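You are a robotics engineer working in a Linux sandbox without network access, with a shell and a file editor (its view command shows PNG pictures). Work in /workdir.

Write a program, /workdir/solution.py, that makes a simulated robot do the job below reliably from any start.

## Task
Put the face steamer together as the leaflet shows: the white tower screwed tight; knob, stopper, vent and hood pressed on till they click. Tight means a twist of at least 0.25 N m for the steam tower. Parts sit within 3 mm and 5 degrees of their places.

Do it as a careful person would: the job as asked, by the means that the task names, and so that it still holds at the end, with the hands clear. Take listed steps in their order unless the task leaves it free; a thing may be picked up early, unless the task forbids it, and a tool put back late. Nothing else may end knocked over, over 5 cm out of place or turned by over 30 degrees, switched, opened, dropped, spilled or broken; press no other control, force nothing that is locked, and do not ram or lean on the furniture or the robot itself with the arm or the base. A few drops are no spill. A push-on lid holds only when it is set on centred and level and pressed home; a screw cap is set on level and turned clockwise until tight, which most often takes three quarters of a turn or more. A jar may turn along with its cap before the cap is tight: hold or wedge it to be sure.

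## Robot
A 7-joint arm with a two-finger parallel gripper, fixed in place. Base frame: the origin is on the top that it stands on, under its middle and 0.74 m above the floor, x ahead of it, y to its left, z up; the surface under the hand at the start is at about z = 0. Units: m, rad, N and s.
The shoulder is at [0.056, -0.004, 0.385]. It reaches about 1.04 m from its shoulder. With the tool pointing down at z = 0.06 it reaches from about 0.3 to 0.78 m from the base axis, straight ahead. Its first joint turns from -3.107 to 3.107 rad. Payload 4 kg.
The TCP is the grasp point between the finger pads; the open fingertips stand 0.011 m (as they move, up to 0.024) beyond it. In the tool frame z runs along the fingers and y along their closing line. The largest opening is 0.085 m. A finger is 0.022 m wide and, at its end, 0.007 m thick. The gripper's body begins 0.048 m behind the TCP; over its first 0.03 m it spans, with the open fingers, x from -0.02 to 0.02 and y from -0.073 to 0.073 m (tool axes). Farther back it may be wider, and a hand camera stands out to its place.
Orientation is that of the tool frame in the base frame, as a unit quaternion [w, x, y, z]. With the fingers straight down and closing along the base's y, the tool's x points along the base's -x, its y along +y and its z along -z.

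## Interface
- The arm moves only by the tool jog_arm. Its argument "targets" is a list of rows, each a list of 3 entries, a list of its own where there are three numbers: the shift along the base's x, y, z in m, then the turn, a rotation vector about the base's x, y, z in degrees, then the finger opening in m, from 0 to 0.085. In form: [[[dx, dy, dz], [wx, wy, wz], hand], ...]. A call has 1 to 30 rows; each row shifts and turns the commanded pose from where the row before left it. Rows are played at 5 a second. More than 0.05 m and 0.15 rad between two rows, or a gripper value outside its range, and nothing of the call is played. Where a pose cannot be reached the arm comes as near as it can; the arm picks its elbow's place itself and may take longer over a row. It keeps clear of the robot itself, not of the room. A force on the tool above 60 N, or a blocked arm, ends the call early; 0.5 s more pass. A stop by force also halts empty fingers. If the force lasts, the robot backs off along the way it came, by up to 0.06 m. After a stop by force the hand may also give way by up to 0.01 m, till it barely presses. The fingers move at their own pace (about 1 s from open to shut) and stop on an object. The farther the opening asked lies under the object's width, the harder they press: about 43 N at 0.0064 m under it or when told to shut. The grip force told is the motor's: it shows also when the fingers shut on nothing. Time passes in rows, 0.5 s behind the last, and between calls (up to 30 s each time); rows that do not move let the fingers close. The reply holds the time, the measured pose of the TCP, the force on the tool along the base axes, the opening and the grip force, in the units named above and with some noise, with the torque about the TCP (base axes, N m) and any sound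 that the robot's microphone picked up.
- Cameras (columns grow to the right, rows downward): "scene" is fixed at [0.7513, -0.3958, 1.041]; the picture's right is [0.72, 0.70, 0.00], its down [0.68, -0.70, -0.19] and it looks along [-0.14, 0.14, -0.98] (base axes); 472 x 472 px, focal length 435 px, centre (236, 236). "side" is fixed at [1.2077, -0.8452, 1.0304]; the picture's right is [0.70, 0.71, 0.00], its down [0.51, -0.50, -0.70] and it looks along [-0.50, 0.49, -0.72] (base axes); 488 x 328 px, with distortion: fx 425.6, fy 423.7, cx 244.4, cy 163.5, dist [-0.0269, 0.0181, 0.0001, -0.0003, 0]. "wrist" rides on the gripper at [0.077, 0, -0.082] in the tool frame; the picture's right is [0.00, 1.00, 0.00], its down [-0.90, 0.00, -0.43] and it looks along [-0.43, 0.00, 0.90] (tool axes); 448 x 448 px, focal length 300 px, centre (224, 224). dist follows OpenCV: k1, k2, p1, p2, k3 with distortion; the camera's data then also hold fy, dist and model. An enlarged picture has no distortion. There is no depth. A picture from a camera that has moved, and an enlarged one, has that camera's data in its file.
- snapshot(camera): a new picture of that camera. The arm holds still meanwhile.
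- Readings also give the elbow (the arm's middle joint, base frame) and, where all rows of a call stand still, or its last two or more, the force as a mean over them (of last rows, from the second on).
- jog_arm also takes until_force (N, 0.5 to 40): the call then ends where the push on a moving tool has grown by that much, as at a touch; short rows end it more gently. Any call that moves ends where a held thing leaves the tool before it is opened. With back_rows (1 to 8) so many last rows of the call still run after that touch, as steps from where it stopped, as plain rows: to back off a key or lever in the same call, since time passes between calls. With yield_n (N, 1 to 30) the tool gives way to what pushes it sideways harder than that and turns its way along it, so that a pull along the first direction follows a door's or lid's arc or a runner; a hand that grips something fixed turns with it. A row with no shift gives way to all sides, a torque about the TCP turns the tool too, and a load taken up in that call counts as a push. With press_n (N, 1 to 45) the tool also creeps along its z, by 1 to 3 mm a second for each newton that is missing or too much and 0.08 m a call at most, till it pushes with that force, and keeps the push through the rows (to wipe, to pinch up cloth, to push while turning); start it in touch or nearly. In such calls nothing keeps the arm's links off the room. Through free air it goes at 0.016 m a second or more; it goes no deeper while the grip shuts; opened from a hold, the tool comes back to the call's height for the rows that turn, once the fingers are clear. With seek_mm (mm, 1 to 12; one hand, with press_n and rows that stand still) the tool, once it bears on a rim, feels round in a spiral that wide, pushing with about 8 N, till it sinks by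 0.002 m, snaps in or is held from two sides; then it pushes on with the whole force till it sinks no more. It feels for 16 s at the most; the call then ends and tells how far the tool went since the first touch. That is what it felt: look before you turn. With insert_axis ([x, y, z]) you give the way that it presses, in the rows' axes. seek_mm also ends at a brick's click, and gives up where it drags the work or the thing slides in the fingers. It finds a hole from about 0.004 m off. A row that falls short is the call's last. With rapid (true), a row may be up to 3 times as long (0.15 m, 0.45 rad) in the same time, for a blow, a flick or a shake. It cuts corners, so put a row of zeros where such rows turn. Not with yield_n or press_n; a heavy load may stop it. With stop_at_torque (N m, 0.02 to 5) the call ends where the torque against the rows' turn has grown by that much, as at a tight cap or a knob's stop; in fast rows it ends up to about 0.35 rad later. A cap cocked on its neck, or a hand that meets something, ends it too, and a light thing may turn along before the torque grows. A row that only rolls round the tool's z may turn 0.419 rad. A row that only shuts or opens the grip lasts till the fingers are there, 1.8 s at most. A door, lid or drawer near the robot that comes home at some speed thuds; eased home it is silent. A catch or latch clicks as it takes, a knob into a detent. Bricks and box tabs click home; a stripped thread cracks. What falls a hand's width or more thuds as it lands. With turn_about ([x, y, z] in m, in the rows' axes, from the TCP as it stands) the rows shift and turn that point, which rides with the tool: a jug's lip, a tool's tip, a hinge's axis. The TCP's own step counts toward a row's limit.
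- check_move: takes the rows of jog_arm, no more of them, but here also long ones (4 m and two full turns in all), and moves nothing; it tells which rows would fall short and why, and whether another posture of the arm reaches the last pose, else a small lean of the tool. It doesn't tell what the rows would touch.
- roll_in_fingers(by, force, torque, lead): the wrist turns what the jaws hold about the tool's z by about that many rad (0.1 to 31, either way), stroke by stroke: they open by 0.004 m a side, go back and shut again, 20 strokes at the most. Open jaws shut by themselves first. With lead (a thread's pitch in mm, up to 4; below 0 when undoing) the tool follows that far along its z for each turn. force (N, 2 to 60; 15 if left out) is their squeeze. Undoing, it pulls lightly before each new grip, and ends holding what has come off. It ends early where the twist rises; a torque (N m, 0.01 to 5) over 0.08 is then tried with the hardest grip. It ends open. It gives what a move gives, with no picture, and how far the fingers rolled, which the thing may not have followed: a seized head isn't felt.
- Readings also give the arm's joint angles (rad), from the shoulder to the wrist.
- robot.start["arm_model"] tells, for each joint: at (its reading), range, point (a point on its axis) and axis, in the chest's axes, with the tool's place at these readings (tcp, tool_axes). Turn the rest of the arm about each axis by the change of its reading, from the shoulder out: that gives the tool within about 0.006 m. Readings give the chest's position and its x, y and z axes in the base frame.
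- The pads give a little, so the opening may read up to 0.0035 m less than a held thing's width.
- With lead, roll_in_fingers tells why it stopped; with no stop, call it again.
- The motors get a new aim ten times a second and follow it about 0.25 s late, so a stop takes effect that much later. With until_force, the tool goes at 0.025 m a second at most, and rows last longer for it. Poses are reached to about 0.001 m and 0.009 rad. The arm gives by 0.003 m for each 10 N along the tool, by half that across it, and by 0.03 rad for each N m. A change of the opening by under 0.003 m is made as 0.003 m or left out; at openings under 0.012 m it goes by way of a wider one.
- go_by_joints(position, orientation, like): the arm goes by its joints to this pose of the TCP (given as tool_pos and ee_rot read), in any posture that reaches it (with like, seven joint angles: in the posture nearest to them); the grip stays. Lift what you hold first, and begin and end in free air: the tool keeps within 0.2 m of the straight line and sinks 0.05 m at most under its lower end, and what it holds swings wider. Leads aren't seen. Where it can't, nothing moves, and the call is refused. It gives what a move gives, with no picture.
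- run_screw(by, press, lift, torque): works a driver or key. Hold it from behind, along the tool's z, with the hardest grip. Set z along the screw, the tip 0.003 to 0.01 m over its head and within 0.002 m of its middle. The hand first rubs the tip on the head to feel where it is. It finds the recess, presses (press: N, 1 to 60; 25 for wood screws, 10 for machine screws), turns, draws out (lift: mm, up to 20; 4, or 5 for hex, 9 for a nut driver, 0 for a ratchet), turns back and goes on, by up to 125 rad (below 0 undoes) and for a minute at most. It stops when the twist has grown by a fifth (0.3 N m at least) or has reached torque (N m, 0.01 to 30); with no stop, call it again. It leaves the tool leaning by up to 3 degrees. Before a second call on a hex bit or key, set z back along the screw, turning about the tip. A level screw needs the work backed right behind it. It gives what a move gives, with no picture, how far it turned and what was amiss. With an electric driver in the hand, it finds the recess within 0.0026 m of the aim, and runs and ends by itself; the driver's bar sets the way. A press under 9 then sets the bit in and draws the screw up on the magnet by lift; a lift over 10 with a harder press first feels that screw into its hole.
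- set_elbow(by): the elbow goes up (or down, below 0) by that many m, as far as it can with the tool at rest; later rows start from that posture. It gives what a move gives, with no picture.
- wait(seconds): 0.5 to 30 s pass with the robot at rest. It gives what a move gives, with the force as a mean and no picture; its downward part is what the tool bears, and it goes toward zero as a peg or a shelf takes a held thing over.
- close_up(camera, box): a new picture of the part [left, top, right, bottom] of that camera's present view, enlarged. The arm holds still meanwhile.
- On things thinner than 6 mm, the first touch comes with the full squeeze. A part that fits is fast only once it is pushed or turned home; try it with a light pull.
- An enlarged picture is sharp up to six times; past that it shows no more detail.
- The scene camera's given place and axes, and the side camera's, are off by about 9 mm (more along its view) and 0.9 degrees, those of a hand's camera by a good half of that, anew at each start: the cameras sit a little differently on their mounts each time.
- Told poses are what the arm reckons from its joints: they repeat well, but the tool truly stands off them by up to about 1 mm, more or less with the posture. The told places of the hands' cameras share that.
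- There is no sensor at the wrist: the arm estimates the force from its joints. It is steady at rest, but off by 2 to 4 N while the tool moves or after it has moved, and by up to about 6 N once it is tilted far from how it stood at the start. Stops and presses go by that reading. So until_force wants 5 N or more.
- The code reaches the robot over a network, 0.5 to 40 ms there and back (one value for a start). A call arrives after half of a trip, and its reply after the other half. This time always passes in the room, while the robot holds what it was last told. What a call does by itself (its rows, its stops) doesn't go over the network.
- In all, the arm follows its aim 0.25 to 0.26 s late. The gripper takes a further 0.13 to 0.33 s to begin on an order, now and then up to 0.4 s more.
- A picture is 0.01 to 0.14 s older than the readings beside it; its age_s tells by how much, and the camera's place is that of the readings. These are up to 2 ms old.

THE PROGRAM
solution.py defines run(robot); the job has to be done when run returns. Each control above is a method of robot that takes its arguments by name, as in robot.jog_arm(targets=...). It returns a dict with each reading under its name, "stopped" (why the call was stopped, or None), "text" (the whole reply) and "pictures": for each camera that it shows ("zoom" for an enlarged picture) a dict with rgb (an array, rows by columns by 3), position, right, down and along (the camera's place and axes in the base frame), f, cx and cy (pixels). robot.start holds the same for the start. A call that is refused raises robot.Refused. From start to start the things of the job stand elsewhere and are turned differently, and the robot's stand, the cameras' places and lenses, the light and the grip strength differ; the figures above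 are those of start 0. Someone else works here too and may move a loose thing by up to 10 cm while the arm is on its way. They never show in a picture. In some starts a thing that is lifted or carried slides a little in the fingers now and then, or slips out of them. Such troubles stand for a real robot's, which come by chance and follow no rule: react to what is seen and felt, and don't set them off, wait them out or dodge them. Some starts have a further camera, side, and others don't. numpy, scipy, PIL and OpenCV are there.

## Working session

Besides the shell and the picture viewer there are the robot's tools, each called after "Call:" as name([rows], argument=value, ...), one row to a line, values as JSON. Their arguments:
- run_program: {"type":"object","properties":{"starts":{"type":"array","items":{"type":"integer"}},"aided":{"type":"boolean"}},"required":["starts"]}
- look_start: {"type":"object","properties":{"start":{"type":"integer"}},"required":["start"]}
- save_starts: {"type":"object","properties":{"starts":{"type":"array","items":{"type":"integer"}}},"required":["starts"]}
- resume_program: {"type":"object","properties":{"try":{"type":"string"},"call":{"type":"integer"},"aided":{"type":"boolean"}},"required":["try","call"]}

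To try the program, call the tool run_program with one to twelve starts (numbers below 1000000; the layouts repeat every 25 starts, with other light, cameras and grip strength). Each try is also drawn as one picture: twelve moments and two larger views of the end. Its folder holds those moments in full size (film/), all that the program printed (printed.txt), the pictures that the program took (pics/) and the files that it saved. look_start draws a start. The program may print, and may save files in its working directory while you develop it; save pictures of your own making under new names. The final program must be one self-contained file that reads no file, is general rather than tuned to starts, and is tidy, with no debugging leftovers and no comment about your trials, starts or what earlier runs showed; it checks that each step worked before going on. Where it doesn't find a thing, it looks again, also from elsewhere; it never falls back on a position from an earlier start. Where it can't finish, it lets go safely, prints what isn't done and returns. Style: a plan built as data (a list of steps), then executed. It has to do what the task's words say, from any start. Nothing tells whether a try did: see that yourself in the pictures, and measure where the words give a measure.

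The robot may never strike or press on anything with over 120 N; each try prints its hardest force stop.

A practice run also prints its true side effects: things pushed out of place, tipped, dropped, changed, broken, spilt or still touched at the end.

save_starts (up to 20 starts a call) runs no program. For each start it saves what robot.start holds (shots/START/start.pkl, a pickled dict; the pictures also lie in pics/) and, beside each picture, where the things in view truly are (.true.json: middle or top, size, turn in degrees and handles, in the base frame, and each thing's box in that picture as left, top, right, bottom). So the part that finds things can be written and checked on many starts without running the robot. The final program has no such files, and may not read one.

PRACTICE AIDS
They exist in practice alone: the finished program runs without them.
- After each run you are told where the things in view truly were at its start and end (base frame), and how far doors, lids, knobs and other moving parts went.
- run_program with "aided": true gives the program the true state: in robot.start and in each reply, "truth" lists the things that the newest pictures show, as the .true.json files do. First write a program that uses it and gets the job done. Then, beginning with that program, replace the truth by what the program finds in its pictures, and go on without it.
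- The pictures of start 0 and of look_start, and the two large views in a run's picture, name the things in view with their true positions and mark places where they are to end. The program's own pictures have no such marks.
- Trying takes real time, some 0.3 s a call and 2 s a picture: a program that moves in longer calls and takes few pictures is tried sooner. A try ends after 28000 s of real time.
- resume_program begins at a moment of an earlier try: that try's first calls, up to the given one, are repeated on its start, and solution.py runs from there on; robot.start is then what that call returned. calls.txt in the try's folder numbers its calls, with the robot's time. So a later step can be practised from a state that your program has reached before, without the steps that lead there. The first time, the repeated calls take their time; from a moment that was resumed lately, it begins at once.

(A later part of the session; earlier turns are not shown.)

```bash
cd /workdir; cat w/src/7_job.py
```

```text
# ------------------------------------------------------------------------------------- the job

# A step of the leaflet: the part, its seat on the base, the height of its foot (mm) when the hand lets
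# go of it and when it is home, how it is made fast, and for a push the jaws' gap and the height on
# the part (mm) at which the fingertips bear.
Step = namedtuple("Step", "part seat let_go home finish gap bear", defaults=(0, 0))
PLAN = [
    Step("knob", SteamerBase.SHAFT, 56.5, 53.6, "click", 0, 16),
    Step("filter", SteamerBase.NECK, 63, 28, "push", 0, 58),
    Step("seal", SteamerBase.NECK, 69, 52, "ease", 44.5, 8),
    Step("tower", SteamerBase.NECK, 66, 60, "screw"),
    Step("cup", SteamerBase.NECK, 112, 112, "rest"),
    Step("wick", SteamerBase.NECK, 118.5, 116, "rest"),
    Step("tank", SteamerBase.WELL, 28, 28, "rest"),
    Step("stopper", SteamerBase.WELL, 112.5, 111, "click", 0, 19.9),
    Step("vent", SteamerBase.NECK, 123.5, 122, "click", 0, 35),
    Step("hood", SteamerBase.NECK, 128, 127, "click", 63, 30),
]
TIGHT = 0.4  # N m; more than is asked for, since the arm only estimates it
STROKE_STEP = 2 * np.pi / 64
ATTEMPTS = 10


class Stopovers:
    """Bare places where a part can be set down: upright, on its side, and upside down.

    A place of a later kind is of use only if the part can be got from it to the kind before.
    """

    def __init__(self, cell, name, places):
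        side = min(LOOKS[name].tilts, key=lambda tilt: abs(tilt - 90))
        self.cell, self.holds = cell, list(grasps(name, ANY_LEANS))
        self.kinds = [[resting(name, place, tilt * DEG, bearing(place) + heading * DEG)
                       for place in places for heading in range(0, 360, step)]
                      for tilt, step in ((0, 360), (side, 45), (180, 360))]
        self.picks, self.drops = {}, {}

    def way_up(self, part, kind):
        """The best way to take the part so that it can be set on a place of this kind; or None."""
        if (part, kind) not in self.picks:
            self.picks[part, kind] = self.cell.best_pick(
                part, self.holds, lambda grasp: self.way_down(grasp, kind))
        return self.picks[part, kind]

    def way_down(self, grasp, kind):
        """A good way to set the part on a place of this kind, with the cost of all that follows."""
        key = grasp.tool.p.tobytes(), grasp.tool.R.tobytes(), kind
        if key not in self.drops:
            ways = self.cell.reaches(self.kinds[kind], [releasing(grasp)], placing=True)
            if kind:
                ways = (way._replace(cost=way.cost + then.cost) for way in ways
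                        for then in [self.way_up(way.part, kind - 1)] if then)
            self.drops[key] = min(itertools.islice(ways, 6 if kind else 1),
                                  key=lambda way: way.cost, default=None)
        return self.drops[key]


class Job(Survey):
    """The steps of the assembly."""

    grasp = first_fit = first_match = None  # how the held part was taken, and how it showed then
    regrip = False  # whether it is to be set down and taken anew

    def assemble(self, step):
        """Do one step, going on after a setback from wherever the part then is."""
        for attempt in range(1, ATTEMPTS + 1):
            try:
                if not self.calibrated:
                    self.look_round()
                if step.part not in SHAPES["base"].fittings:
                    self.fetch(step)
                    self.insert(step)
                getattr(self, step.finish)(step)
                self.check(step)
                return
            except Setback as setback:
                print(f"{step.part}: {setback}")
                self.back_off(step)
                if attempt == ATTEMPTS:
                    raise

    def back_off(self, step):
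        """Lift the hand clear. A part that has left the fingers is expected right under them."""
        with contextlib.suppress(Setback):
            self.rise()
        if self.held and not self.arm.holding:
            part, self.held, self.arm.loaded = self.carried(), None, False
            if norm(self.things["base"].pose.into(part.pose.p)[:2] - step.seat[:2]) < 0.012:
                self.note_fitted(step, step.let_go)
            else:
                part.pose = resting(part.name, part.centre * [1, 1, 0], 0, 0).pose
                self.lost.add(part.name)

    def leave(self):
        """Set down whatever is still in the hand, and lift the hand clear."""
        with contextlib.suppress(Setback):
            if self.held:
                self.regrip = True
                self.put_down()
        with contextlib.suppress(Setback):
            if self.held:
                self.arm.feel(-UP * self.carried().centre[2], 6, 0.004)
                self.let_go()
        with contextlib.suppress(Setback):
            self.rise()
            away = self.first_in_reach(lifted(self.arm.aim, rise) for rise in (0.1, 0.07, 0.04))
            if away:
                self.travel(away)

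    # ----- taking and laying down

    def seated(self, step, height):
        """The step's part as it would stand on its seat at this height (mm)."""
        foot = self.find("base").pose.out(np.r_[step.seat[:2], height * MM])
        return Thing(step.part, Pose(foot, np.eye(3)))

    def present_grasp(self, higher=0.0):
        """The grasp in which the part is now held, if asked for letting it go a little higher."""
        return releasing(self.grasp._replace(tool=self.in_hand.inverse().shifted(UP * higher)))

    def way_in(self, step, grasp):
        """The best way to set the part on its seat with this grasp, or None."""
        fingers = grasp.tool.out(hand_skin(round(grasp.closed / MM))[0])
        if fingers[:, 2].min() < grasp.hold.fitting - 0.002 or grasp.tool.R[2, 2] > -0.8:
            return None
        return self.best_reach([self.seated(step, step.let_go)], [releasing(grasp)], placing=True)

    def stopovers(self, name):
        """Bare places among the things where the part is easily reached."""
        view, radius = self.arm.look("scene"), SHAPES[name].size
        marked = view.detail * view.uncovered(self.arm.bodies("scene") + [self.things[name].skin])
        border = cv2.convexHull(np.array(self.seen_at, np.float32)[:, :2].copy())
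        rings = np.vstack([ring_points(radius * share, 0.01, 0.01)[0] for share in (0.3, 0.7, 1.1)])
        places = []
        for away, side in itertools.product(np.arange(0.36, 0.67, 0.03), np.arange(-110, 111, 4) * DEG):
            place = SHOULDER * [1, 1, 0] + about_z(side)[:, 0] * away
            room = self.distance(place + rings, (name,), table=False).min()
            if cv2.pointPolygonTest(border, place[:2].tolist(), False) > 0 and room > 0.01:
                places.append((10 * view.read(marked, place + rings).mean() - 30 * room
                               + norm(place - self.things[name].centre), place))
        chosen = []
        for _, place in sorted(places, key=lambda entry: entry[0]):
            if len(chosen) < 8 and all(norm(place - other) > 0.06 for other in chosen):
                chosen.append(place)
        return Stopovers(self, name, chosen)

    def choose_pick(self, step):
        """A way to take the part: to fit it if possible, else to set it where it can be taken better."""
        part = self.find(step.part)
        reach = self.best_pick(part, grasps(part.name, FITTING_LEANS, fitting=True),
                               lambda grasp: self.way_in(step, grasp)) if part.tilt < 0.6 else None
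        if not reach:
            stopovers = self.stopovers(part.name)
            reach = first(stopovers.way_up(part, kind) for kind in range(3))
        if not reach:
            self.lost.add(part.name)
            raise Setback("there is no way to take it")
        return reach

    def fetch(self, step):
        """Get the part into the hand, held so that it can be fitted."""
        self.find("base")
        for _ in range(4):
            if not self.held:
                self.pick(self.choose_pick(step))
            if not self.regrip and self.way_in(step, self.present_grasp()):
                return
            self.put_down()
        raise Setback("it can't be held so that it can be fitted")

    def pick(self, reach):
        arm, part, hold = self.arm, reach.part, reach.grasp.hold
        planned, self.grasp = part.centre, reach.grasp
        arm.grip = reach.grasp.opened
        self.approach(reach)
        self.scan()
        if self.things[part.name] is not part or self.room(reach.tool, hold.width, (part.name,)) < -0.002:
            raise Setback("things have been moved")
        for rise in (reach.rise, 0):
            arm.lower(self.hand_on(part, reach).shifted(UP * rise))
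            if not self.sight(part, self.look_at(part)) or norm(part.centre - planned) > 0.012:
                self.lost.add(part.name)
                raise Setback("it is no longer where it was")
        arm.trim(self.hand_on(part, reach), 0.001)
        arm.set_grip(hold.width + 0.004)
        if not arm.close_on(hold.width, hold.squeeze) or not self.take_in_hand(part):
            arm.set_grip(reach.grasp.opened)
            self.lost.add(part.name)
            raise Setback("the fingers did not close on it as they should")
        arm.shift(UP * 0.03, 0.015)

    @staticmethod
    def hand_on(part, reach):
        """The tool's pose for a reach, now that the part's pose is known better."""
        tools = [spun(part.pose, angle).times(reach.grasp.tool) for angle in spins(part.pose)]
        return min(tools, key=lambda tool: norm(turn_between(tool.R, reach.tool.R)))

    def look_at(self, part):
        return self.look(part.centre, 1.3 * part.shape.size + 0.008)

    def sight(self, part, view, free=None):
        """Fit a standing or lying part's pose from close by; returns whether it is there."""
        if free is None:
            free = ON_TABLE if part.tilt > 0.3 else freedom((10, 10, 0))
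        return settle(part, view, self.present(part.name), free) > 0.3

    def take_in_hand(self, part):
        """Note how a part that has just been gripped sits in the hand; returns whether it is there."""
        tool, view, free = self.arm.tool, self.look_at(part), None
        if not self.grasp.hold.offset:
            part.pose = part.pose.shifted(-tool.R[:, 1] * tool.into(part.centre)[1])
        if part.name == "wick":  # it is squeezed out of round, so its sides don't tell where it is
            free = freedom((5, 0, 0), axes=np.column_stack([np.cross(tool.R[:, 1], UP), tool.R[:, 1], UP]))
        if not self.sight(part, view, free):
            return False
        self.lost.discard(part.name)
        self.held, self.in_hand, self.regrip = part, tool.inverse().times(part.pose), False
        self.first_match, pose = self.fit_in_hand(part.pose, view)
        self.first_fit = tool.inverse().times(pose)
        return True

    def fit_in_hand(self, pose, view):
        """How well, and at which pose near this one, a picture shows the part between the pads."""
        trial, others = Thing(self.held.name, pose), self.present(self.held.name)
        refine(trial, [view], others, freedom((3, 0, 3), (0, 4, 0), self.arm.tool.R), COARSE[2:] + FINE)
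        return edge_match(trial, view, others)[0], trial.pose

    def check_hold(self):
        """Compare the part with how it looked when it was taken, and follow it if it has slid."""
        part, tool = self.carried(), self.arm.tool
        if not self.arm.holding:
            raise Setback("it has slipped out of the fingers")
        view, others = self.look_at(part), self.present(part.name)
        before = tool.times(self.first_fit)
        match, pose = self.fit_in_hand(before, view)
        pads = tool.out(UP * (fingertip(self.arm.gap) - 0.008))
        bar = max(match + 0.15, 0.85 * self.first_match)
        for angle in np.array([0, -8, 8, -18, 18, -30, 30]) * DEG if match < 0.72 * self.first_match else ():
            trial = Thing(part.name, before.turned(tool.R[:, 1] * angle, pads))
            for _, shift in best_shifts(trial, view, others, 0.014, 0.0015, tool.R.T[::2], count=2):
                fit = self.fit_in_hand(trial.pose.shifted(shift), view)
                if fit[0] > max(match, bar):
                    match, pose = fit
        if match < 0.22:
            self.regrip = True
            raise Setback("it doesn't show in the fingers")
        points = view.edges(Thing(part.name, before), others, 300)[0]
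        change = pose.times(before.inverse())
        slide = norm(view.project(change.out(points)) - view.project(points)) * view.pixel_size(part.centre)
        if slide.mean() > 0.001:
            part.pose = change.times(part.pose)
            self.in_hand, self.first_fit = tool.inverse().times(part.pose), tool.inverse().times(pose)
        if slide.mean() > 0.006:
            self.regrip = True
            raise Setback("it has slid in the fingers")

    def put_down(self):
        """Set the part in the hand on a bare place, upright if possible."""
        arm, part = self.arm, self.held
        stopovers = self.stopovers(part.name)
        # A part that has slid up the fingers is let go just over the table.
        holds = [self.present_grasp(higher) for higher in (0, 0.004, 0.01)]
        reach = first(stopovers.way_down(grasp, kind) for kind in range(3) for grasp in holds)
        if not reach:
            self.regrip = False
            raise Setback("there is no place to set it down")
        self.approach(reach)
        if not self.regrip:
            self.check_hold()
        reach = self.best_reach([reach.part], [self.present_grasp()], placing=True) or reach
        arm.follow(blend(arm.aim, reach.tool.shifted(UP * 0.008), 0.012), until_force=9)
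        for _ in range(2):
            height = arm.tool.p[2] - reach.tool.p[2]
            if height > 0.004:
                arm.feel(-UP * (height + (0.003 if part.name == "wick" else 0.012)), 6)
        if self.regrip or abs(arm.tool.p[2] - reach.tool.p[2]) > 0.005:
            self.lost.add(part.name)
        try:
            self.let_go()
        finally:
            part.pose = Pose(np.r_[part.pose.p[:2], reach.part.pose.p[2]], reach.part.pose.R)

    def let_go(self):
        self.carried()
        self.held = None
        self.arm.set_grip(self.present_grasp().opened)
        self.arm.shift(UP * 0.03, 0.015)
        self.rise()

    # ----- fitting

    def come_over(self, reach, then=()):
        """Bring the hand high over a seat, and see that the base is still there."""
        base = self.find("base")
        self.approach(reach, then)
        self.scan()
        if "base" in self.lost or self.things["base"] is not base:
            raise Setback("the base has been moved")

    def sight_seat(self, step):
        """Fit the base's pose from close by, round a seat."""
        base = self.things["base"]
        top = np.r_[step.seat[:2], base.shape.top_at(step.seat)]
        before = base.pose.out(top)
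        view, others = self.look(before, max(0.055, 1.5 * SHAPES[step.part].radius)), self.present("base")
        refine(base, [view], others, freedom((5, 5, 0), (0, 0, 1)), COARSE[1:] + FINE)
        if edge_match(base, view, others)[0] < 0.35 or norm(base.pose.out(top) - before) > 0.006:
            self.lost.add("base")
            raise Setback("the base is no longer where it was")

    def tool_over(self, step, reach, grasp, height):
        """The tool's pose, facing as in the reach, with the part over its seat at this height (mm)."""
        tool = self.seated(step, height).pose.times(grasp.tool)
        heading = turn_between(tool.R, reach.tool.R)[2]
        for _ in range(3):
            heading += turn_between(about_z(heading) @ tool.R, reach.tool.R)[2]
        return tool.turned(UP * heading, self.seated(step, height).pose.p)

    def foot_height(self):
        return self.carried().pose.p[2] / MM

    def insert(self, step):
        """Set the part in the hand on its seat, and let go of it."""
        arm, base = self.arm, SHAPES["base"]
        reach = self.way_in(step, self.present_grasp())
        self.come_over(reach)
        self.check_hold()
        if not self.way_in(step, self.present_grasp()):
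            raise Setback("it has slid too far in the fingers")
        top = base.top_at(step.seat) / MM
        arm.lower(self.tool_over(step, reach, self.present_grasp(), top + 12))
        self.sight_seat(step)
        over = self.tool_over(step, reach, self.present_grasp(), top + 4)
        arm.lower(over)
        arm.trim(over)
        arm.clicked = False
        firmest = float(np.clip(0.5 * arm.grip_force, 14, 26))
        for force, stuck_above in ((6, np.inf), (12, top - 3), (firmest, 0)):
            if self.foot_height() > step.let_go + 1.5:
                arm.feel(UP * (step.let_go - 3 - self.foot_height()) * MM, force)
            if self.foot_height() > max(step.let_go + 2, stuck_above):
                arm.press(12, 2, seek_mm=3)
                arm.press(2, 4)
        self.check_hold()
        if self.foot_height() > step.let_go + 2.5 or self.held.tilt > 9 * DEG:
            self.regrip = True
            raise Setback("it does not go onto its seat")
        height = max(self.foot_height(), step.home)
        self.note_fitted(step, height)
        self.let_go()

    def note_fitted(self, step, height):
        self.things.pop(step.part, None)
        SHAPES["base"].fittings[step.part] = (np.r_[step.seat[:2], height * MM], SHAPES[step.part])

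    def rest(self, step):
        """A part that only rests on its seat needs nothing more."""

    def click(self, step):
        self.push(step)
        if not self.arm.clicked:
            raise Setback("it did not click")

    def come_to_push(self, step, reach):
        """Bring the fingertips just over a part that stands on its seat."""
        self.rise()
        self.arm.grip = reach.grasp.opened
        self.come_over(reach)
        self.sight_seat(step)
        top = self.see_on_seat(step).skin[:, 2].max() / MM
        over = self.tool_over(step, reach, reach.grasp, top - step.bear + 5)
        self.arm.lower(over)
        self.arm.trim(over)

    def pushed_to(self, reach):
        """The height (mm) of the foot of the part on which the fingertips bear."""
        return self.arm.tool.times(reach.grasp.tool.inverse()).p[2] / MM

    def ways_to_push(self, step):
        holds = list(pushes(step.gap * MM, step.bear * MM))
        ways = self.reaches([self.seated(step, step.home)], holds, placing=True)
        best = first(ways)
        if not best:
            raise Setback("there is no way to press on it")
        across = (way for way in ways if abs(way.tool.R[:, 1] @ best.tool.R[:, 1]) < 0.3)
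        return itertools.chain([best], itertools.islice(across, 1))

    def end_push(self, step, reach):
        self.arm.press(2, 5)
        height = self.pushed_to(reach)
        self.note_fitted(step, max(height, step.home))
        self.arm.shift(UP * 0.03, 0.015)
        if height > step.home + 2:
            raise Setback(f"it stands {height - step.home:.0f} mm too high")

    def push(self, step):
        """Press on a part from above, harder and harder, till it clicks or is home."""
        arm, reach = self.arm, next(self.ways_to_push(step))
        self.come_to_push(step, reach)
        arm.feel(UP * (step.home - 5 - self.pushed_to(reach)) * MM, 6)
        for force in (15, 25, 35, 45):
            for _ in range(6):
                before = self.pushed_to(reach)
                arm.press(force)
                if before - self.pushed_to(reach) < 1.5:
                    break
            if self.pushed_to(reach) < step.home + 1.5 and (arm.clicked or step.finish == "push"):
                break
        else:
            arm.follow([arm.aim.shifted(-UP * depth * MM) for depth in (1, 2, 3, 3, 3)])
        self.end_push(step, reach)

    def ease(self, step):
        """Work a ring down its neck a little at a time, from two sides in turn so that it can't cock."""
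        arm, ways = self.arm, list(self.ways_to_push(step))
        self.come_to_push(step, ways[0])
        height, force = self.pushed_to(ways[0]) - 5, 12
        for count, reach in zip(range(12), itertools.cycle(ways)):
            if count:
                self.approach(reach)
                over = self.tool_over(step, reach, reach.grasp, step.let_go + 4)
                arm.lower(over)
                arm.trim(over)
            goal = height - 3.5 if height > step.home + 9 else step.home - 2
            arm.feel(UP * (goal - 0.3 * force - self.pushed_to(reach)) * MM, force)
            before, height = height, self.pushed_to(reach)
            if height < step.home + 1.5:
                break
            if before - height < 1:
                force = min(force + 7, 40)
        arm.press(force + 5)
        self.end_push(step, reach)

    def stroke(self, step):
        """The reach for a clockwise stroke with the fingers round the tower, and the poses along it."""
        tower, strokes = self.seated(step, step.home + 3), []
        for lean in FITTING_LEANS:
            grasp = releasing(next(grasps(step.part, [lean], fitting=True)))
            tools = [spun(tower.pose, -index * STROKE_STEP).times(grasp.tool) for index in range(64)]
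            ring = [self.checked_reach(self.strain(tool), tower, grasp, tool, True) for tool in tools]
            for start, count in itertools.product(range(64), (25, 18, 12, 8, 5)):
                arc = (ring + ring)[start:start + count]
                if all(arc):
                    strokes.append((max(reach.cost for reach in arc) + 25 / count, arc))
            if any(cost < 2.3 for cost, _ in strokes):
                break
        if not strokes:
            raise Setback("there is no room to turn it")
        arc = min(strokes, key=lambda entry: entry[0])[1]
        return arc[0], [reach.tool for reach in arc]

    def screw(self, step):
        """Turn the tower clockwise, stroke by stroke and pressing down on it, till it is tight."""
        arm, hold = self.arm, HOLDS[step.part]
        reach, tools = self.stroke(step)
        arm.grip = hold.width + hold.play
        self.come_over(reach, tools[::-2][::-1])
        self.sight_seat(step)
        self.see_on_seat(step)
        turned, tight = 0.0, False
        while not tight and turned < 8 * np.pi:
            start = self.tool_over(step, reach, reach.grasp, step.home + 3)
            shift = start.p - tools[0].p
            arm.lower(start)
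            arm.trim(start, 0.001)
            if not arm.close_on(hold.width, hold.squeeze):
                arm.set_grip(hold.width + hold.play)
                raise Setback("the fingers did not close on it")
            try:
                tight = self.twist([tool.shifted(shift) for tool in tools[1:]])
            finally:
                arm.press(2, 4)
                arm.set_grip(hold.width + hold.play)
            done = [tool.shifted(shift) for tool in tools[:1 + closest(tools, arm.tool)]]
            turned += max(len(done), 3) * STROKE_STEP
            if not tight:
                arm.move(done[::-1])
                self.sight_seat(step)
        arm.shift(UP * 0.04, 0.015)
        if not tight:
            raise Setback("it does not get tight")
        self.note_fitted(step, step.home)

    def twist(self, tools):
        """One stroke through these poses; returns whether it ended with the tower tight."""
        arm = self.arm
        force = float(np.clip(0.4 * arm.grip_force, 12, 22))
        down = dict(press_n=force, insert_axis=[0, 0, -1])
        axis = self.seated(PLAN[3], 0).pose.p
        bias = []
        for _ in range(3):
            arm.press(force, 2)
            bias.append(arm.reading["wrist_torque"][2])
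        offset = arm.aim.p - tools[0].p
        if not arm.follow([tool.shifted(offset) for tool in tools], stop_at_torque=0.35, **down):
            return False
        firm = []
        for _ in range(14):
            arm.follow([arm.aim.turned(-UP * 0.025, axis)] * 3, **down)
            firm.append(arm.reading["wrist_torque"][2] - np.mean(bias) > TIGHT)
            if sum(firm[-6:]) == 4:
                return True
        return False

    # ----- checking

    def see_on_seat(self, step):
        """A fitted part at the height and tilt that a picture shows. If it isn't there, it is lost."""
        base, (place, _) = self.things["base"], SHAPES["base"].fittings.pop(step.part)
        expected = Thing(step.part, Pose(base.pose.out(place), np.eye(3)))
        view = self.look(expected.centre + UP * 0.005, 1.3 * expected.shape.size + 0.012)
        others, upward = self.present(), np.array([UP, 0 * UP])

        def fitted(pose):
            part = Thing(step.part, pose)
            refine(part, [view], others, freedom((0.5, 0.5, 2), (3, 3, 0)), COARSE[2:] + FINE)
            return edge_match(part, view, others)[0], part

        match, part = fitted(expected.pose)
        bar = match + 0.1
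        rise = base.shape.top_at(step.seat) - place[2]
        for lean in level_grid(10 * DEG, 10 * DEG, 10 * DEG).reshape(-1, 3) if match < 0.66 else ():
            trial = Thing(step.part, expected.pose.turned(lean, expected.centre).shifted(UP * rise / 2))
            for _, shift in best_shifts(trial, view, others, rise / 2 + 0.003, 0.0015, upward, count=1):
                fit = fitted(trial.pose.shifted(shift))
                if fit[0] > max(match, bar):
                    match, part = fit
        if match < 0.35:
            self.things[step.part] = part
            self.lost.add(step.part)
            raise Setback("it is not on its seat")
        self.note_fitted(step, place[2] / MM)
        return part

    def check(self, step):
        """See that a part sits at its place. One that only rests there amiss is to be taken again."""
        self.rise()
        with contextlib.suppress(Setback):
            self.sight_seat(step)
        self.find("base")
        part = self.see_on_seat(step)
        if part.pose.p[2] / MM > step.home + 4 or part.tilt > 6 * DEG:
            if step.finish == "rest":
                del SHAPES["base"].fittings[step.part]
                self.things[step.part] = part
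            raise Setback("it does not sit right")
        self.note_fitted(step, step.home)
        print(f"{step.part}: in place")


def run(robot):
    SHAPES["base"] = SteamerBase()
    job, steps = Job(Arm(robot)), list(PLAN)
    try:
        while steps:
            job.assemble(steps[0])
            steps.pop(0)
    except Setback as setback:
        print(f"Stopped: {setback}. Not fitted: {', '.join(step.part for step in steps)}.")
    finally:
        job.leave()
```

```bash
cd /workdir; cat w/src/5_cell.py; cat w/src/6_survey.py
```

```text
# ------------------------------------------------------------------------------------- planning

# A grasp is the tool's pose in a part's frame, with the jaws' gaps on the part and on the way to it.
Grasp = namedtuple("Grasp", "tool closed opened cost hold", defaults=(None,))
# A reach is the tool's pose on a part, how far the hand comes straight down to it, and where it
# passes over everything on the table before that.
Reach = namedtuple("Reach", "cost part grasp tool rise over")
# Ways round to a goal: at which radius, and how much of its lean the tool keeps meanwhile.
DETOURS = ((None, 1), (0.4, 1), (0.3, 1), (0.55, 1), (0.45, 0))
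STRIDE = np.array([0.7, 0.2, 0.15, 0.5, 0.5, 1.6])  # the most that one hop changes of each polar number
FITTING_LEANS = (0, -5, 5, -10, 10, -18, 18, -30, 30)
ANY_LEANS = FITTING_LEANS + tuple(sign * lean for lean in (45, 60, 72, 90, 108, 120, 135, 150, 172)
                                  for sign in (1, -1))


def first(ways):
    """The first of these that is not None."""
    return next(filter(None, ways), None)


def grasps(name, leans, fitting=False):
    """Ways to hold a part. Each may be turned round the part's axis."""
    holds, top = [HOLDS[name]] + ([] if fitting else SPARE_HOLDS.get(name, [])), SHAPES[name].height
    for hold, lean, depth in itertools.product(holds, np.multiply(leans, DEG), (0.01, 0.004)):
        inset = 0.011 * abs(np.sin(lean)) + depth * abs(np.cos(lean))
        if np.cos(lean) > -0.01:
            height = (hold.fitting if fitting else max(hold.low, top - FINGER_REACH)) + inset
        else:
            height = min(hold.high, top - 0.003, FINGER_REACH) - inset
        if not hold.low - 0.003 <= height <= hold.high + 0.003:
            continue
        R = tool_axes(0, lean)
        for side, extra in itertools.product((1, -1) if hold.offset else (1,), (0.018, 0.01)):
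            tool = Pose([0, side * hold.offset, height] - R[:, 2] * (fingertip(hold.width) - depth), R)
            cost = 0.3 * (depth < 0.01) + 0.4 * (extra < 0.018)
            yield Grasp(tool, hold.width, hold.width + extra, cost, hold)


def releasing(grasp):
    """The same grasp for setting the part down, when the jaws need open only a little."""
    return grasp._replace(opened=grasp.closed + grasp.hold.play, cost=0)


def pushes(gap, height):
    """Ways to set the fingertips on a part at this height."""
    for lean in np.multiply(FITTING_LEANS, DEG):
        R = tool_axes(0, lean)
        yield Grasp(Pose(UP * height - R[:, 2] * fingertip(gap), R), gap, gap, 2 * abs(lean))


def spun(pose, angle):
    """A round part's pose, turned about its own axis."""
    return Pose(pose.p, pose.R @ about_z(angle))


def spins(pose):
    """The turns about a part's axis at which the jaws close level, or nearly so."""
    if abs(pose.R[2, 2]) > 0.95:
        return np.arange(0, 360, 15) * DEG
    level = np.arctan2(pose.R[2, 1], pose.R[2, 0])
    return level + np.add.outer([0, 180], [0, -15, 15, -30, 30]).ravel() * DEG


def viewpoint(target, heading, lean, distance):
    """The tool pose whose camera looks at a point from this far."""
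    R = tool_axes(bearing(target) + heading, lean)
    return Pose(target - R @ (CAMERA.R[:, 2] * distance + CAMERA.p), R)


def lifted(tool, rise):
    return from_polar(to_polar(tool) + np.r_[0, 0, rise, 0, 0, 0])


def stations(start, end, fewest=0):
    """Poses from one set of polar numbers to another, a hop apart, without the first."""
    count = max(fewest, int(np.ceil((abs(end - start) / STRIDE).max() - 0.01)))
    return [from_polar(polar) for polar in np.linspace(start, end, count + 1)[1:]]


def hop_costs(starts, ends):
    """What it costs to go straight from each posture for one pose to each for another."""
    halfway = linkage((starts[:, None] + ends).reshape(-1, 7) / 2)[2].p
    stray = norm(halfway - (linkage(starts[0])[2].p + linkage(ends[0])[2].p) / 2)
    return 0.1 * norm(starts[:, None] - ends) ** 2 + 200 * stray.reshape(len(starts), -1) ** 2


class Cell:
    """What is known to stand where, and moves that keep clear of it."""

    def __init__(self, arm):
        self.arm, self.things = arm, {}
        self.held = self.in_hand = None
        self.tuck = 0  # under the lamps, 1 or -1: the elbow is kept low, on the right or the left
        self.dead_ends = []  # poses that the arm has failed to get to

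    def others(self, *names):
        return [thing for name, thing in self.things.items() if name not in names]

    def carried(self):
        """The part in the hand, at its present pose."""
        if self.held:
            self.held.pose = self.arm.tool.times(self.in_hand)
        return self.held

    def distance(self, points, ignore=(), table=True):
        """How far each point is from the table, the robot's foot and the things, up to 4 cm."""
        column = np.maximum(norm((points - SHOULDER)[:, :2]) - 0.06, points[:, 2] - 0.46)
        distance = np.minimum(np.minimum(column, box_distance(points, *STAND)), 0.04)
        for thing in self.others(*ignore):
            near = (norm(points - thing.centre) < thing.shape.size + 0.04) | (thing.name == "leaflet")
            if near.any():
                distance[near] = np.minimum(distance[near], thing.distance(points[near]))
        return np.minimum(distance, points[:, 2]) if table else distance

    @property
    def ceiling(self):
        """The height at which something passes over anything on the table."""
        return max(SHAPES["tank"].height, SHAPES["base"].height) + 0.015

    def room(self, tool, gap, ignore=(), over=None):
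        """The room to spare round the hand; fingers right over `over` don't count."""
        points, on_finger = hand_skin(round(gap / MM))
        points = tool.out(points)
        room = self.distance(points, ignore) - np.where(on_finger, 0.001, 0.006)
        if over is not None and over.tilt < 0.3:
            aside = norm((points - over.pose.p)[:, :2]) > over.shape.radius + 0.004
            room = room[aside | (points[:, 2] < 0.02)]
        return room.min()

    def arm_room(self, joints):
        """For rows of postures, the room between the arm and the things, lamps, wall and joint stops."""
        shoulder, elbow, wrist = linkage(joints)[0][1::2]
        forearm = np.linspace(elbow, wrist, 10)
        shell = forearm[2:, :, None] + LINK_RADIUS * np.vstack([np.eye(3), -np.eye(3)])
        room = self.distance(shell.reshape(-1, 3)).reshape(shell.shape[:3]).min((0, 2)) - 0.005
        links = np.vstack([np.linspace(shoulder, elbow, 8)[2:], forearm])
        room = np.minimum(room, norm((links - MAST)[..., :2]).min(0) - MAST_RADIUS - LINK_RADIUS)
        if "leaflet" in self.things:
            wall = self.things["leaflet"].pose
            x, y, z = wall.into(links).T
            beyond = np.maximum(Leaflet.WALL - LAMP_REACH - y, 0)
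            under = np.maximum(LAMP_HEIGHT - z, (LAMP_HEIGHT + beyond - z) / 2 ** 0.5)
            gaps = np.dstack([under, LAMP_GAP - abs(x - wall.into(SHOULDER)[0])])
            lamps = norm(gaps.clip(0)) + gaps.max(2).clip(None, 0) - 0.02 * self.arm.bumps
            room = np.minimum(room, np.minimum(lamps, Leaflet.WALL - 0.03 - y).min(1) - LINK_RADIUS)
        return np.minimum(room, (JOINT_LIMITS - abs(joints)).min(1))

    def strain(self, tool):
        """How awkward a pose is for the arm, wherever its elbow is; infinite out of reach."""
        span = norm(wrist_at(tool) - SHOULDER)
        if not WRIST_RANGE[0] <= span <= WRIST_RANGE[1] or tool.R[2, 2] > -0.2:
            return np.inf
        sideways, outward, twist = to_polar(tool)[3:]
        return (np.hypot(sideways, outward) + 0.5 * abs(sideways) + 0.12 * (twist - 0.4 * self.tuck) ** 2
                + 6 * max(0, span - 0.7, 0.285 - span))

    def posture_costs(self, tool, then=()):
        """The postures for a pose and what each costs, if the arm is then jogged through more poses."""
        joints = postures(tool)
        passed = np.vstack([joints, *foresee(joints, then)])
        room = self.arm_room(passed).reshape(-1, len(joints)).min(0)
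        # Where a joint is straight and the one beside it stands across, the arm loses a way to move.
        nimble = np.hypot(np.sin(passed[:, [1, 5]]), np.cos(passed[:, [2, 4]])).reshape(-1, len(joints), 2)
        costs = (20 * np.maximum(0.03 - room, 0) + 0.6 * (SWINGS - 0.45 * self.tuck) ** 2 + 0.2 * (BENDS < 0)
                 + np.maximum(abs(joints[:, 4]) - 1.6, 0) + 3 * np.maximum(0.5 - nimble.min((0, 2)), 0))
        return joints, np.where(room >= 0, costs, np.inf)

    def reaches(self, parts, holds, placing=False):
        """Ways to bring the hand down to any of these parts, or to set one there; cheapest first."""
        ways = [(part, grasp, spun(part.pose, angle).times(grasp.tool))
                for grasp in holds for part in parts for angle in spins(part.pose)]
        waiting = sorted((self.strain(tool) + grasp.cost, index)
                         for index, (_, grasp, tool) in enumerate(ways))
        ready = []
        for cost, index in waiting + [(np.inf, None)]:
            while ready and ready[0][0] <= cost:
                yield heapq.heappop(ready)[2]
            if cost == np.inf:
                return
            reach = self.checked_reach(cost, *ways[index], placing)
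            if reach:
                heapq.heappush(ready, (reach.cost, index, reach))

    def checked_reach(self, cost, part, grasp, tool, placing):
        """A reach, with what it costs more for lack of room; None if hand or arm don't fit."""
        lowest = tool.out(hand_skin(round(grasp.closed / MM))[0])[:, 2].min()
        if lowest < 0.001:
            return None
        rise = 0.03 if placing else max(0.035, part.skin[:, 2].max() + 0.015 - lowest)
        ignore, over = ((part.name,), part) if placing else ((), None)
        room = self.room(tool, grasp.closed, (part.name,), over)
        for lift in np.linspace(0, rise, 4):
            if room < 0 or self.strain(tool.shifted(UP * lift)) == np.inf:
                return None
            room = min(room, self.room(tool.shifted(UP * lift), grasp.opened, ignore, over))
        lowest = min(lowest, part.skin[:, 2].min()) if placing else lowest
        high = lifted(tool, max(rise, self.ceiling - lowest))
        if room < 0 or any(separation(high, pose) < 0.01 for pose in self.dead_ends):
            return None
        cost += 200 * max(0, 0.005 - room) + self.posture_costs(high, blend(high, tool, 0.1))[1].min()
        return Reach(cost, part, grasp, tool, rise, high) if cost < np.inf else None

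    def best_reach(self, parts, holds, placing=False):
        return first(self.reaches(parts, holds, placing))

    def best_pick(self, part, holds, onward):
        """The way to take a part that costs least together with the onward move; or None."""
        best, tried = None, set()
        for reach in self.reaches([part], holds):
            if best and reach.cost >= best.cost:
                break
            key = reach.grasp.tool.p.tobytes(), reach.grasp.tool.R.tobytes()
            then = key not in tried and onward(reach.grasp)
            tried.add(key)
            if then and not (best and reach.cost + then.cost >= best.cost):
                best = reach._replace(cost=reach.cost + then.cost)
        return best

    def room_in_transit(self, tool):
        ignore = [self.held.name] if self.held else []
        room = self.room(tool, max(self.arm.gap, self.arm.grip), ignore)
        if self.held:
            skin = tool.times(self.in_hand).out(self.held.shape.skin[::3])
            room = min(room, self.distance(skin, ignore).min())
        return room

    def above_all(self, tool):
        """This pose, raised till the hand and its load would pass over anything on the table."""
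        points = hand_skin(round(min(self.arm.gap, self.arm.grip) / MM))[0]
        if self.held:
            points = np.vstack([points, self.in_hand.out(self.held.shape.skin)])
        return lifted(tool, max(0, self.ceiling - tool.out(points)[:, 2].min()))

    def arm_passes(self, start, end):
        """Whether the arm has room from one posture to another, and the tool goes nearly straight."""
        joints = between(start, end)
        places, room = linkage(joints)[2].p, self.arm_room(joints)
        stray = places - np.linspace(places[0], places[-1], len(places))
        straight = norm(stray).max() < 0.15 and stray[:, 2].min() > -0.04
        return straight and room.min() >= min(0, room[0]) - 0.005

    def best_way(self, choices):
        """The cheapest way that the arm can take through one posture of each choice; or None."""
        hops = [hop_costs(starts, ends) + costs for (starts, _), (ends, costs) in zip(choices, choices[1:])]
        for _ in range(25):
            picks, totals = np.zeros((1, 1), int), np.zeros(1)
            for hop in hops:
                sums = totals[:, None] + hop
                picks, totals = np.c_[picks[sums.argmin(0)], np.arange(hop.shape[1])], sums.min(0)
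            if totals.min() == np.inf:
                break
            picks = picks[totals.argmin()]
            way = [joints[pick] for (joints, _), pick in zip(choices, picks)]
            for index, hop in enumerate(hops):
                if not self.arm_passes(way[index], way[index + 1]):
                    hop[picks[index], picks[index + 1]] = np.inf
                    break
            else:
                return way
        return None

    def route(self, goal, then=()):
        """Postures that lead up, round and down to the goal, clear of everything; or None."""
        aim, arrival = self.arm.aim, self.posture_costs(goal, then)
        if arrival[1].min() == np.inf:
            return None
        present = next(foresee(self.arm.joints, [aim]))[None], None
        at_ends = min(0.005, self.room_in_transit(aim), self.room_in_transit(goal)) - 0.002
        lowest = [to_polar(self.above_all(tool)) for tool in (aim, goal)]
        for wanted, (radius, leaning), height, fewest in itertools.product(
                (0.014, 0.007), DETOURS, np.arange(0.12, 0.4, 0.04), (0, 3)):
            start, end = (np.r_[polar[:2], max(polar[2], height), polar[3:]] for polar in lowest)
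            detour = [np.r_[polar[0], radius, polar[2], polar[3:5] * leaning, polar[5]]
                      for polar in (start, end) if radius]
            corners = [start] + detour + [end]
            up, down = stations(to_polar(aim), start), stations(end, to_polar(goal))
            across = [tool for a, b in zip(corners, corners[1:]) for tool in stations(a, b, fewest)]
            tools = (up + across + down)[:-1]
            needs = [at_ends] * len(up) + [wanted] * len(across) + [at_ends] * (len(down) + 1)
            if all(self.room_in_transit(tool) >= need for tool, need in zip(tools, needs)):
                way = self.best_way([present, *map(self.posture_costs, tools), arrival])
                if way and all(self.room_in_transit(tool) >= need for a, b, need in zip(way, way[1:], needs)
                               for tool in tool_path(a, b)):
                    return way
        return None

    def rise(self):
        """Lift the hand over everything on the table, as far as the elbow has room for that."""
        poses = blend(self.arm.aim, self.above_all(self.arm.aim), 0.02)
        room = self.arm_room(np.array(list(foresee(self.arm.joints, poses))))
        self.arm.move(poses[:2 + np.cumprod(room[2:] >= min(0, room[0])).sum()])

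    def travel(self, goal, then=()):
        """Go to a pose in free air, in a posture that suits the poses that are to follow."""
        self.rise()
        self.dead_ends.append(goal)
        way = self.route(goal, then)
        if way is None:
            raise Setback("there is no clear way for the arm")
        self.arm.go(way)
        self.dead_ends.pop()

    def approach(self, reach, then=()):
        self.travel(reach.over, blend(reach.over, reach.tool, 0.05) + list(then))


# ------------------------------------------------------------------------------------- finding things

DRAWN_IN = (0.27, 0.285)  # a radius and height at which the arm can turn, whatever stands where
CALIBRATION_VIEWS = ((-130, 0), (-65, 0), (0, 25), (0, -10), (65, 0), (130, 0))
MOUNT_SPREAD = np.repeat([0.006, 0.012], 3)
MOVE_LIMIT = 0.13  # how far away a thing is looked for first when it has left its place


def fit_mount(base, views):
    """Move the base and the views' camera till they agree, first with each view's own fit of the base."""
    start, shown = base.pose, []
    for view in views:
        trial = Thing("base", start)
        for _, shift in best_shifts(trial, view, [], 0.03, 0.002, count=1):
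            trial.pose = start.shifted(shift)
        refine(trial, [view], [], ROUGH, COARSE)
        shown.append(view.project(trial.skin[::9]))

    def misses(steps):
        views[0].mount[:] = steps[:6] * MOUNT_SPREAD
        move = ON_TABLE @ steps[6:]
        base.pose = Pose(start.p + move[:3], turn(move[3:]) @ start.R)
        pixels = [view.project(base.skin[::9]) for view in views]
        return np.r_[steps, np.subtract(pixels, shown).ravel() / 3]

    misses(least_squares(misses, np.zeros(12), loss="soft_l1").x)
    refine(base, views, [], ON_TABLE, COARSE + FINE, MOUNT_SPREAD)


class Survey(Cell):
    """Finding the things and keeping track of them. `lost` names those whose place is not known."""

    def __init__(self, arm):
        super().__init__(arm)
        self.lost, self.seen_at = set(LOOKS), []
        self.look_alikes = {name: [] for name in LOOKS}
        self.calibrated = False
        self.middle = self.leaflet = None  # the middle of the work, and the search for the leaflet

    @property
    def free(self):
        """How a fit may move a thing; till the camera is calibrated, its height is unsure too."""
        return ON_TABLE if self.calibrated else ROUGH

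    def look(self, at=None, size=None):
        self.carried()
        return self.arm.look("wrist", at, size)

    def present(self, *names):
        return self.others(*self.lost, *names)

    def loose(self):
        """The names of the things that should stand on the table, apart from the leaflet."""
        return [name for name in LOOKS if name not in SHAPES["base"].fittings
                and not (self.held and self.held.name == name) and (self.calibrated or name == "base")]

    def masks(self, name):
        """The corners of the known things, which hide the table where this one is looked for."""
        bodies = [thing.skin for thing in self.present(name)]
        if name != "base" and "base" not in self.lost:
            base = self.things["base"]
            bodies += [base.pose.out(place + fitting.skin) for place, fitting in base.shape.fittings.values()]
        return bodies

    def scan(self, thorough=()):
        """Take a picture, check the things that should show in it, and look for the others."""
        view, hand = self.look(), self.arm.bodies("wrist")
        for name in [name for name in self.loose() if name in self.lost or not self.track(name, view)]:
            self.spot(name, view, name in thorough)
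        if self.calibrated:
            self.leaflet.add(view, view.uncovered(hand + self.masks("leaflet")))
            self.things["leaflet"].pose = self.leaflet.best()
        view.gradients.clear()
        return view

    def track(self, name, view):
        """Whether a picture shows a thing at its place; if it should but doesn't, the thing is lost."""
        thing, others = self.things[name], self.present(name)
        trial = Thing(name, thing.pose)
        refine(trial, [view], others, ON_TABLE, COARSE)
        edges, share = edge_match(trial, view, others)
        edges *= edges > 0.6 or colour_match(trial, view, others) > 0.35
        if share > 0.45 and norm(thing.centre - view.eye.p) < 0.42:
            if edges > 0.4:
                thing.pose = trial.pose
            elif edges < 0.27:
                self.lost.add(name)
        return share > 0.15 and edges > 0.4

    def spot(self, name, view, thorough):
        """Look for a thing in a picture, and note its pose if an enlarged picture bears it out."""
        last, looks, hand = self.things.get(name), LOOKS[name], self.arm.bodies("wrist")
        count = {GREY: 8, WHITE: 4}.get(looks.paint, 3)
        places = hints(view, name, view.uncovered(self.masks(name) + hand), self.middle, count)
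        if thorough and name != "base" and "base" not in self.lost:  # it may have fallen on the base
            base = self.things["base"]
            top = (1 - view.uncovered([base.skin])) * view.uncovered(hand)
            places += [place for place in hints(view, name, top, base.pose.out(UP * base.shape.NECK), count)
                       if base.distance(place[None] - UP * 0.005) < 0]
        if name not in self.lost:
            places = [place for place in places if norm((place - last.centre)[:2]) < MOVE_LIMIT]
        tilts = looks.tilts if thorough else [round(last.tilt / DEG) if last else looks.tilts[0]]
        tried, known = [], [] if thorough else self.look_alikes[name]
        for score, thing in candidates(view, name, places, tilts, self.present(name), self.free):
            if score < (0.28 if name in self.lost else 0.42) or len(tried) > 1 + thorough:
                return
            if all(norm(thing.centre - place) > 0.008 or score > bar for place, bar in tried + known):
                tried.append((thing.centre, 1.0))
                if self.confirm(thing, score):
                    self.things[name] = thing
                    self.lost.discard(name)
                    self.seen_at.append(thing.centre)
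                    return

    def confirm(self, thing, score):
        """Fit a thing's pose in an enlarged picture; returns whether it is that thing."""
        view, others = self.look(thing.centre, 1.3 * thing.shape.size), self.present(thing.name)
        settle(thing, view, others, self.free)
        edges, share = edge_match(thing, view, others)
        if edges < 0.4 and share > 0.6:  # it gets another look only if it seems likelier next time
            self.look_alikes[thing.name].append((thing.centre, min(score + 0.05, 0.5)))
        needed = {GREY: 0.55, WHITE: 0.5}.get(LOOKS[thing.name].paint, 0.44) + 0.25 * (1 - share)
        return edges > needed and share > 0.5

    def vantage(self, target, turned):
        """A pose from which the camera sees a place, best on the side given by `turned`; or None."""
        tools = [(heading, viewpoint(target, heading, lean, 0.29)) for heading, lean in itertools.product(
            np.arange(-150, 151, 30) * DEG, np.array([0, 15, -12, -25, 30, 45, 60]) * DEG)]
        tools.sort(key=lambda entry: self.strain(entry[1]) + 0.4 * abs(entry[0] - turned))
        return self.first_in_reach(self.above_all(tool) for _, tool in tools)

    def first_in_reach(self, tools):
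        return first(tool for tool in tools if self.strain(tool) < np.inf
                     and self.room_in_transit(tool) > 0.02 and self.route(tool))

    def places_for(self, name):
        """Where to look for a thing: round its last place, where the scene camera hints, everywhere."""
        last = self.things.get(name)
        if last:
            yield last.centre * [1, 1, 0]
        for _ in range(2):
            view, robot = self.arm.look("scene"), self.arm.bodies("scene")
            self.align(view, robot)
            yield from hints(view, name, view.uncovered(self.masks(name) + robot), self.middle, 4)
        grid = self.middle + level_grid(0.5, 0.5, 0.1).reshape(-1, 3)
        grid = grid[(norm(grid - self.middle) < 0.55) & (self.distance(grid + UP * 0.01, table=False) > 0)]
        yield from sorted(grid, key=lambda place: norm(place - (last.centre if last else self.middle)))

    def find(self, name, rounds=((False, 0.0), (True, 1.5))):
        """A thing at its present place; it is looked for if it is lost."""
        for thorough, turned in rounds if name in self.lost else ():
            views, thorough = [], thorough or name in self.things
            for place in self.places_for(name):
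                if not any(view.shows(view.project(place), 70) and norm(view.eye.p - place) < 0.38
                           and not view.behind_hand(place[None])[0] for view in views):
                    tool = self.vantage(place, turned)
                    if tool is not None:
                        self.travel(tool)
                        views.append(self.scan([name] * thorough))
                    if name not in self.lost:
                        return self.things[name]
        if name in self.lost:
            raise Setback(f"the {name} can't be found")
        return self.things[name]

    def look_round(self):
        """Draw the hand in, facing the work, and find the leaflet and the things from there."""
        arm, scene = self.arm, self.arm.look("scene")
        self.middle = scene.at_height(scene.middle, 0)
        shots = [(scene, arm.bodies("scene"))]
        side, _, _, _, _, twist = to_polar(arm.tool)
        arm.move(blend(arm.aim, from_polar([side, *DRAWN_IN, 0, 0, twist]), 0.025))
        twists = np.linspace(1, -1, 4) * np.copysign(2.1, arm.joints[6])
        self.travel(from_polar([bearing(self.middle), *DRAWN_IN, 0, 0, twists[0]]))
        for twist in twists:
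            self.travel(from_polar([bearing(self.middle), 0.38, 0.27, 0, -20 * DEG, twist]))
            shots.append((self.scan() if "base" in self.lost else self.look(), arm.bodies("wrist")))
        shots.append((arm.look("scene"), arm.bodies("scene")))
        if "base" in self.lost:
            self.place_leaflet(shots)
        self.find("base")
        self.place_leaflet(shots)
        self.calibrate()
        self.place_leaflet(shots)
        for name in self.loose():
            with contextlib.suppress(Setback):
                self.find(name)

    def align(self, view, robot):
        """Set the scene camera's place right by the known things that the robot doesn't hide."""
        clear = view.uncovered(robot)
        shifts = [shift for thing in self.present("leaflet") if view.read(clear, thing.skin).mean() > 0.7
                  for _, shift in best_shifts(thing, view, [], 0.045, 0.003, count=1)]
        if shifts:
            view.mount[:3] -= np.median(shifts, 0) @ view.told.R

    def place_leaflet(self, shots):
        """Find the leaflet in these pictures, the first and last of them from the scene camera."""
        self.align(*shots[0])
        self.align(*shots[-1])
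        shots = [(view, view.uncovered(bodies + self.masks("leaflet"))) for view, bodies in shots]
        rough = LeafletSearch(self.middle, np.arange(0, 360, 4) * DEG,
                              level_grid(0.45, 0.21, 0.015) + [0, 0.4, 0], 0.01)
        for shot in shots:
            rough.add(*shot)
        place, R = rough.best()
        self.leaflet = LeafletSearch(place, np.arctan2(R[1, 0], R[0, 0]) + np.arange(-6, 7) * DEG,
                                     level_grid(0.039, 0.039, 0.003), 0.005)
        for view, uncovered in shots:  # the scene camera's place is less sure than the hand's
            self.leaflet.add(view, uncovered, 0.2 if view.tool is None else 1.0)
        self.things["leaflet"] = Thing("leaflet", self.leaflet.best())
        shoulder, middle = self.things["leaflet"].pose.into(np.array([SHOULDER, self.middle]))
        self.tuck = np.sign(middle[0] - shoulder[0]) * (shoulder[1] > Leaflet.WALL - LAMP_REACH)

    def calibrate(self):
        """Find how the hand's camera really sits, from pictures of the base from several sides."""
        for _ in range(4):
            base, views = self.find("base"), []
            target = base.pose.p * [1, 1, 0] + UP * 0.05
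            for heading, lean in CALIBRATION_VIEWS:
                tool = self.first_in_reach(
                    viewpoint(target, share * heading * DEG, (lean + more) * DEG, 0.23)
                    for more in (0, 12, -12, 24, -24) for share in (1, 0.7))
                if tool is not None:
                    self.travel(tool)
                    views.append(self.look(target, 0.125))
            base.pose = Pose(target * [1, 1, 0], base.pose.R)
            if len(views) > 2:
                fit_mount(base, views)
                self.calibrated = all(edge_match(base, view, [])[0] > 0.45 for view in views)
            if self.calibrated:
                return
            self.arm.mounts["wrist"][:] = 0
            self.lost.add("base")
        raise Setback("the hand's camera can't be calibrated")
```

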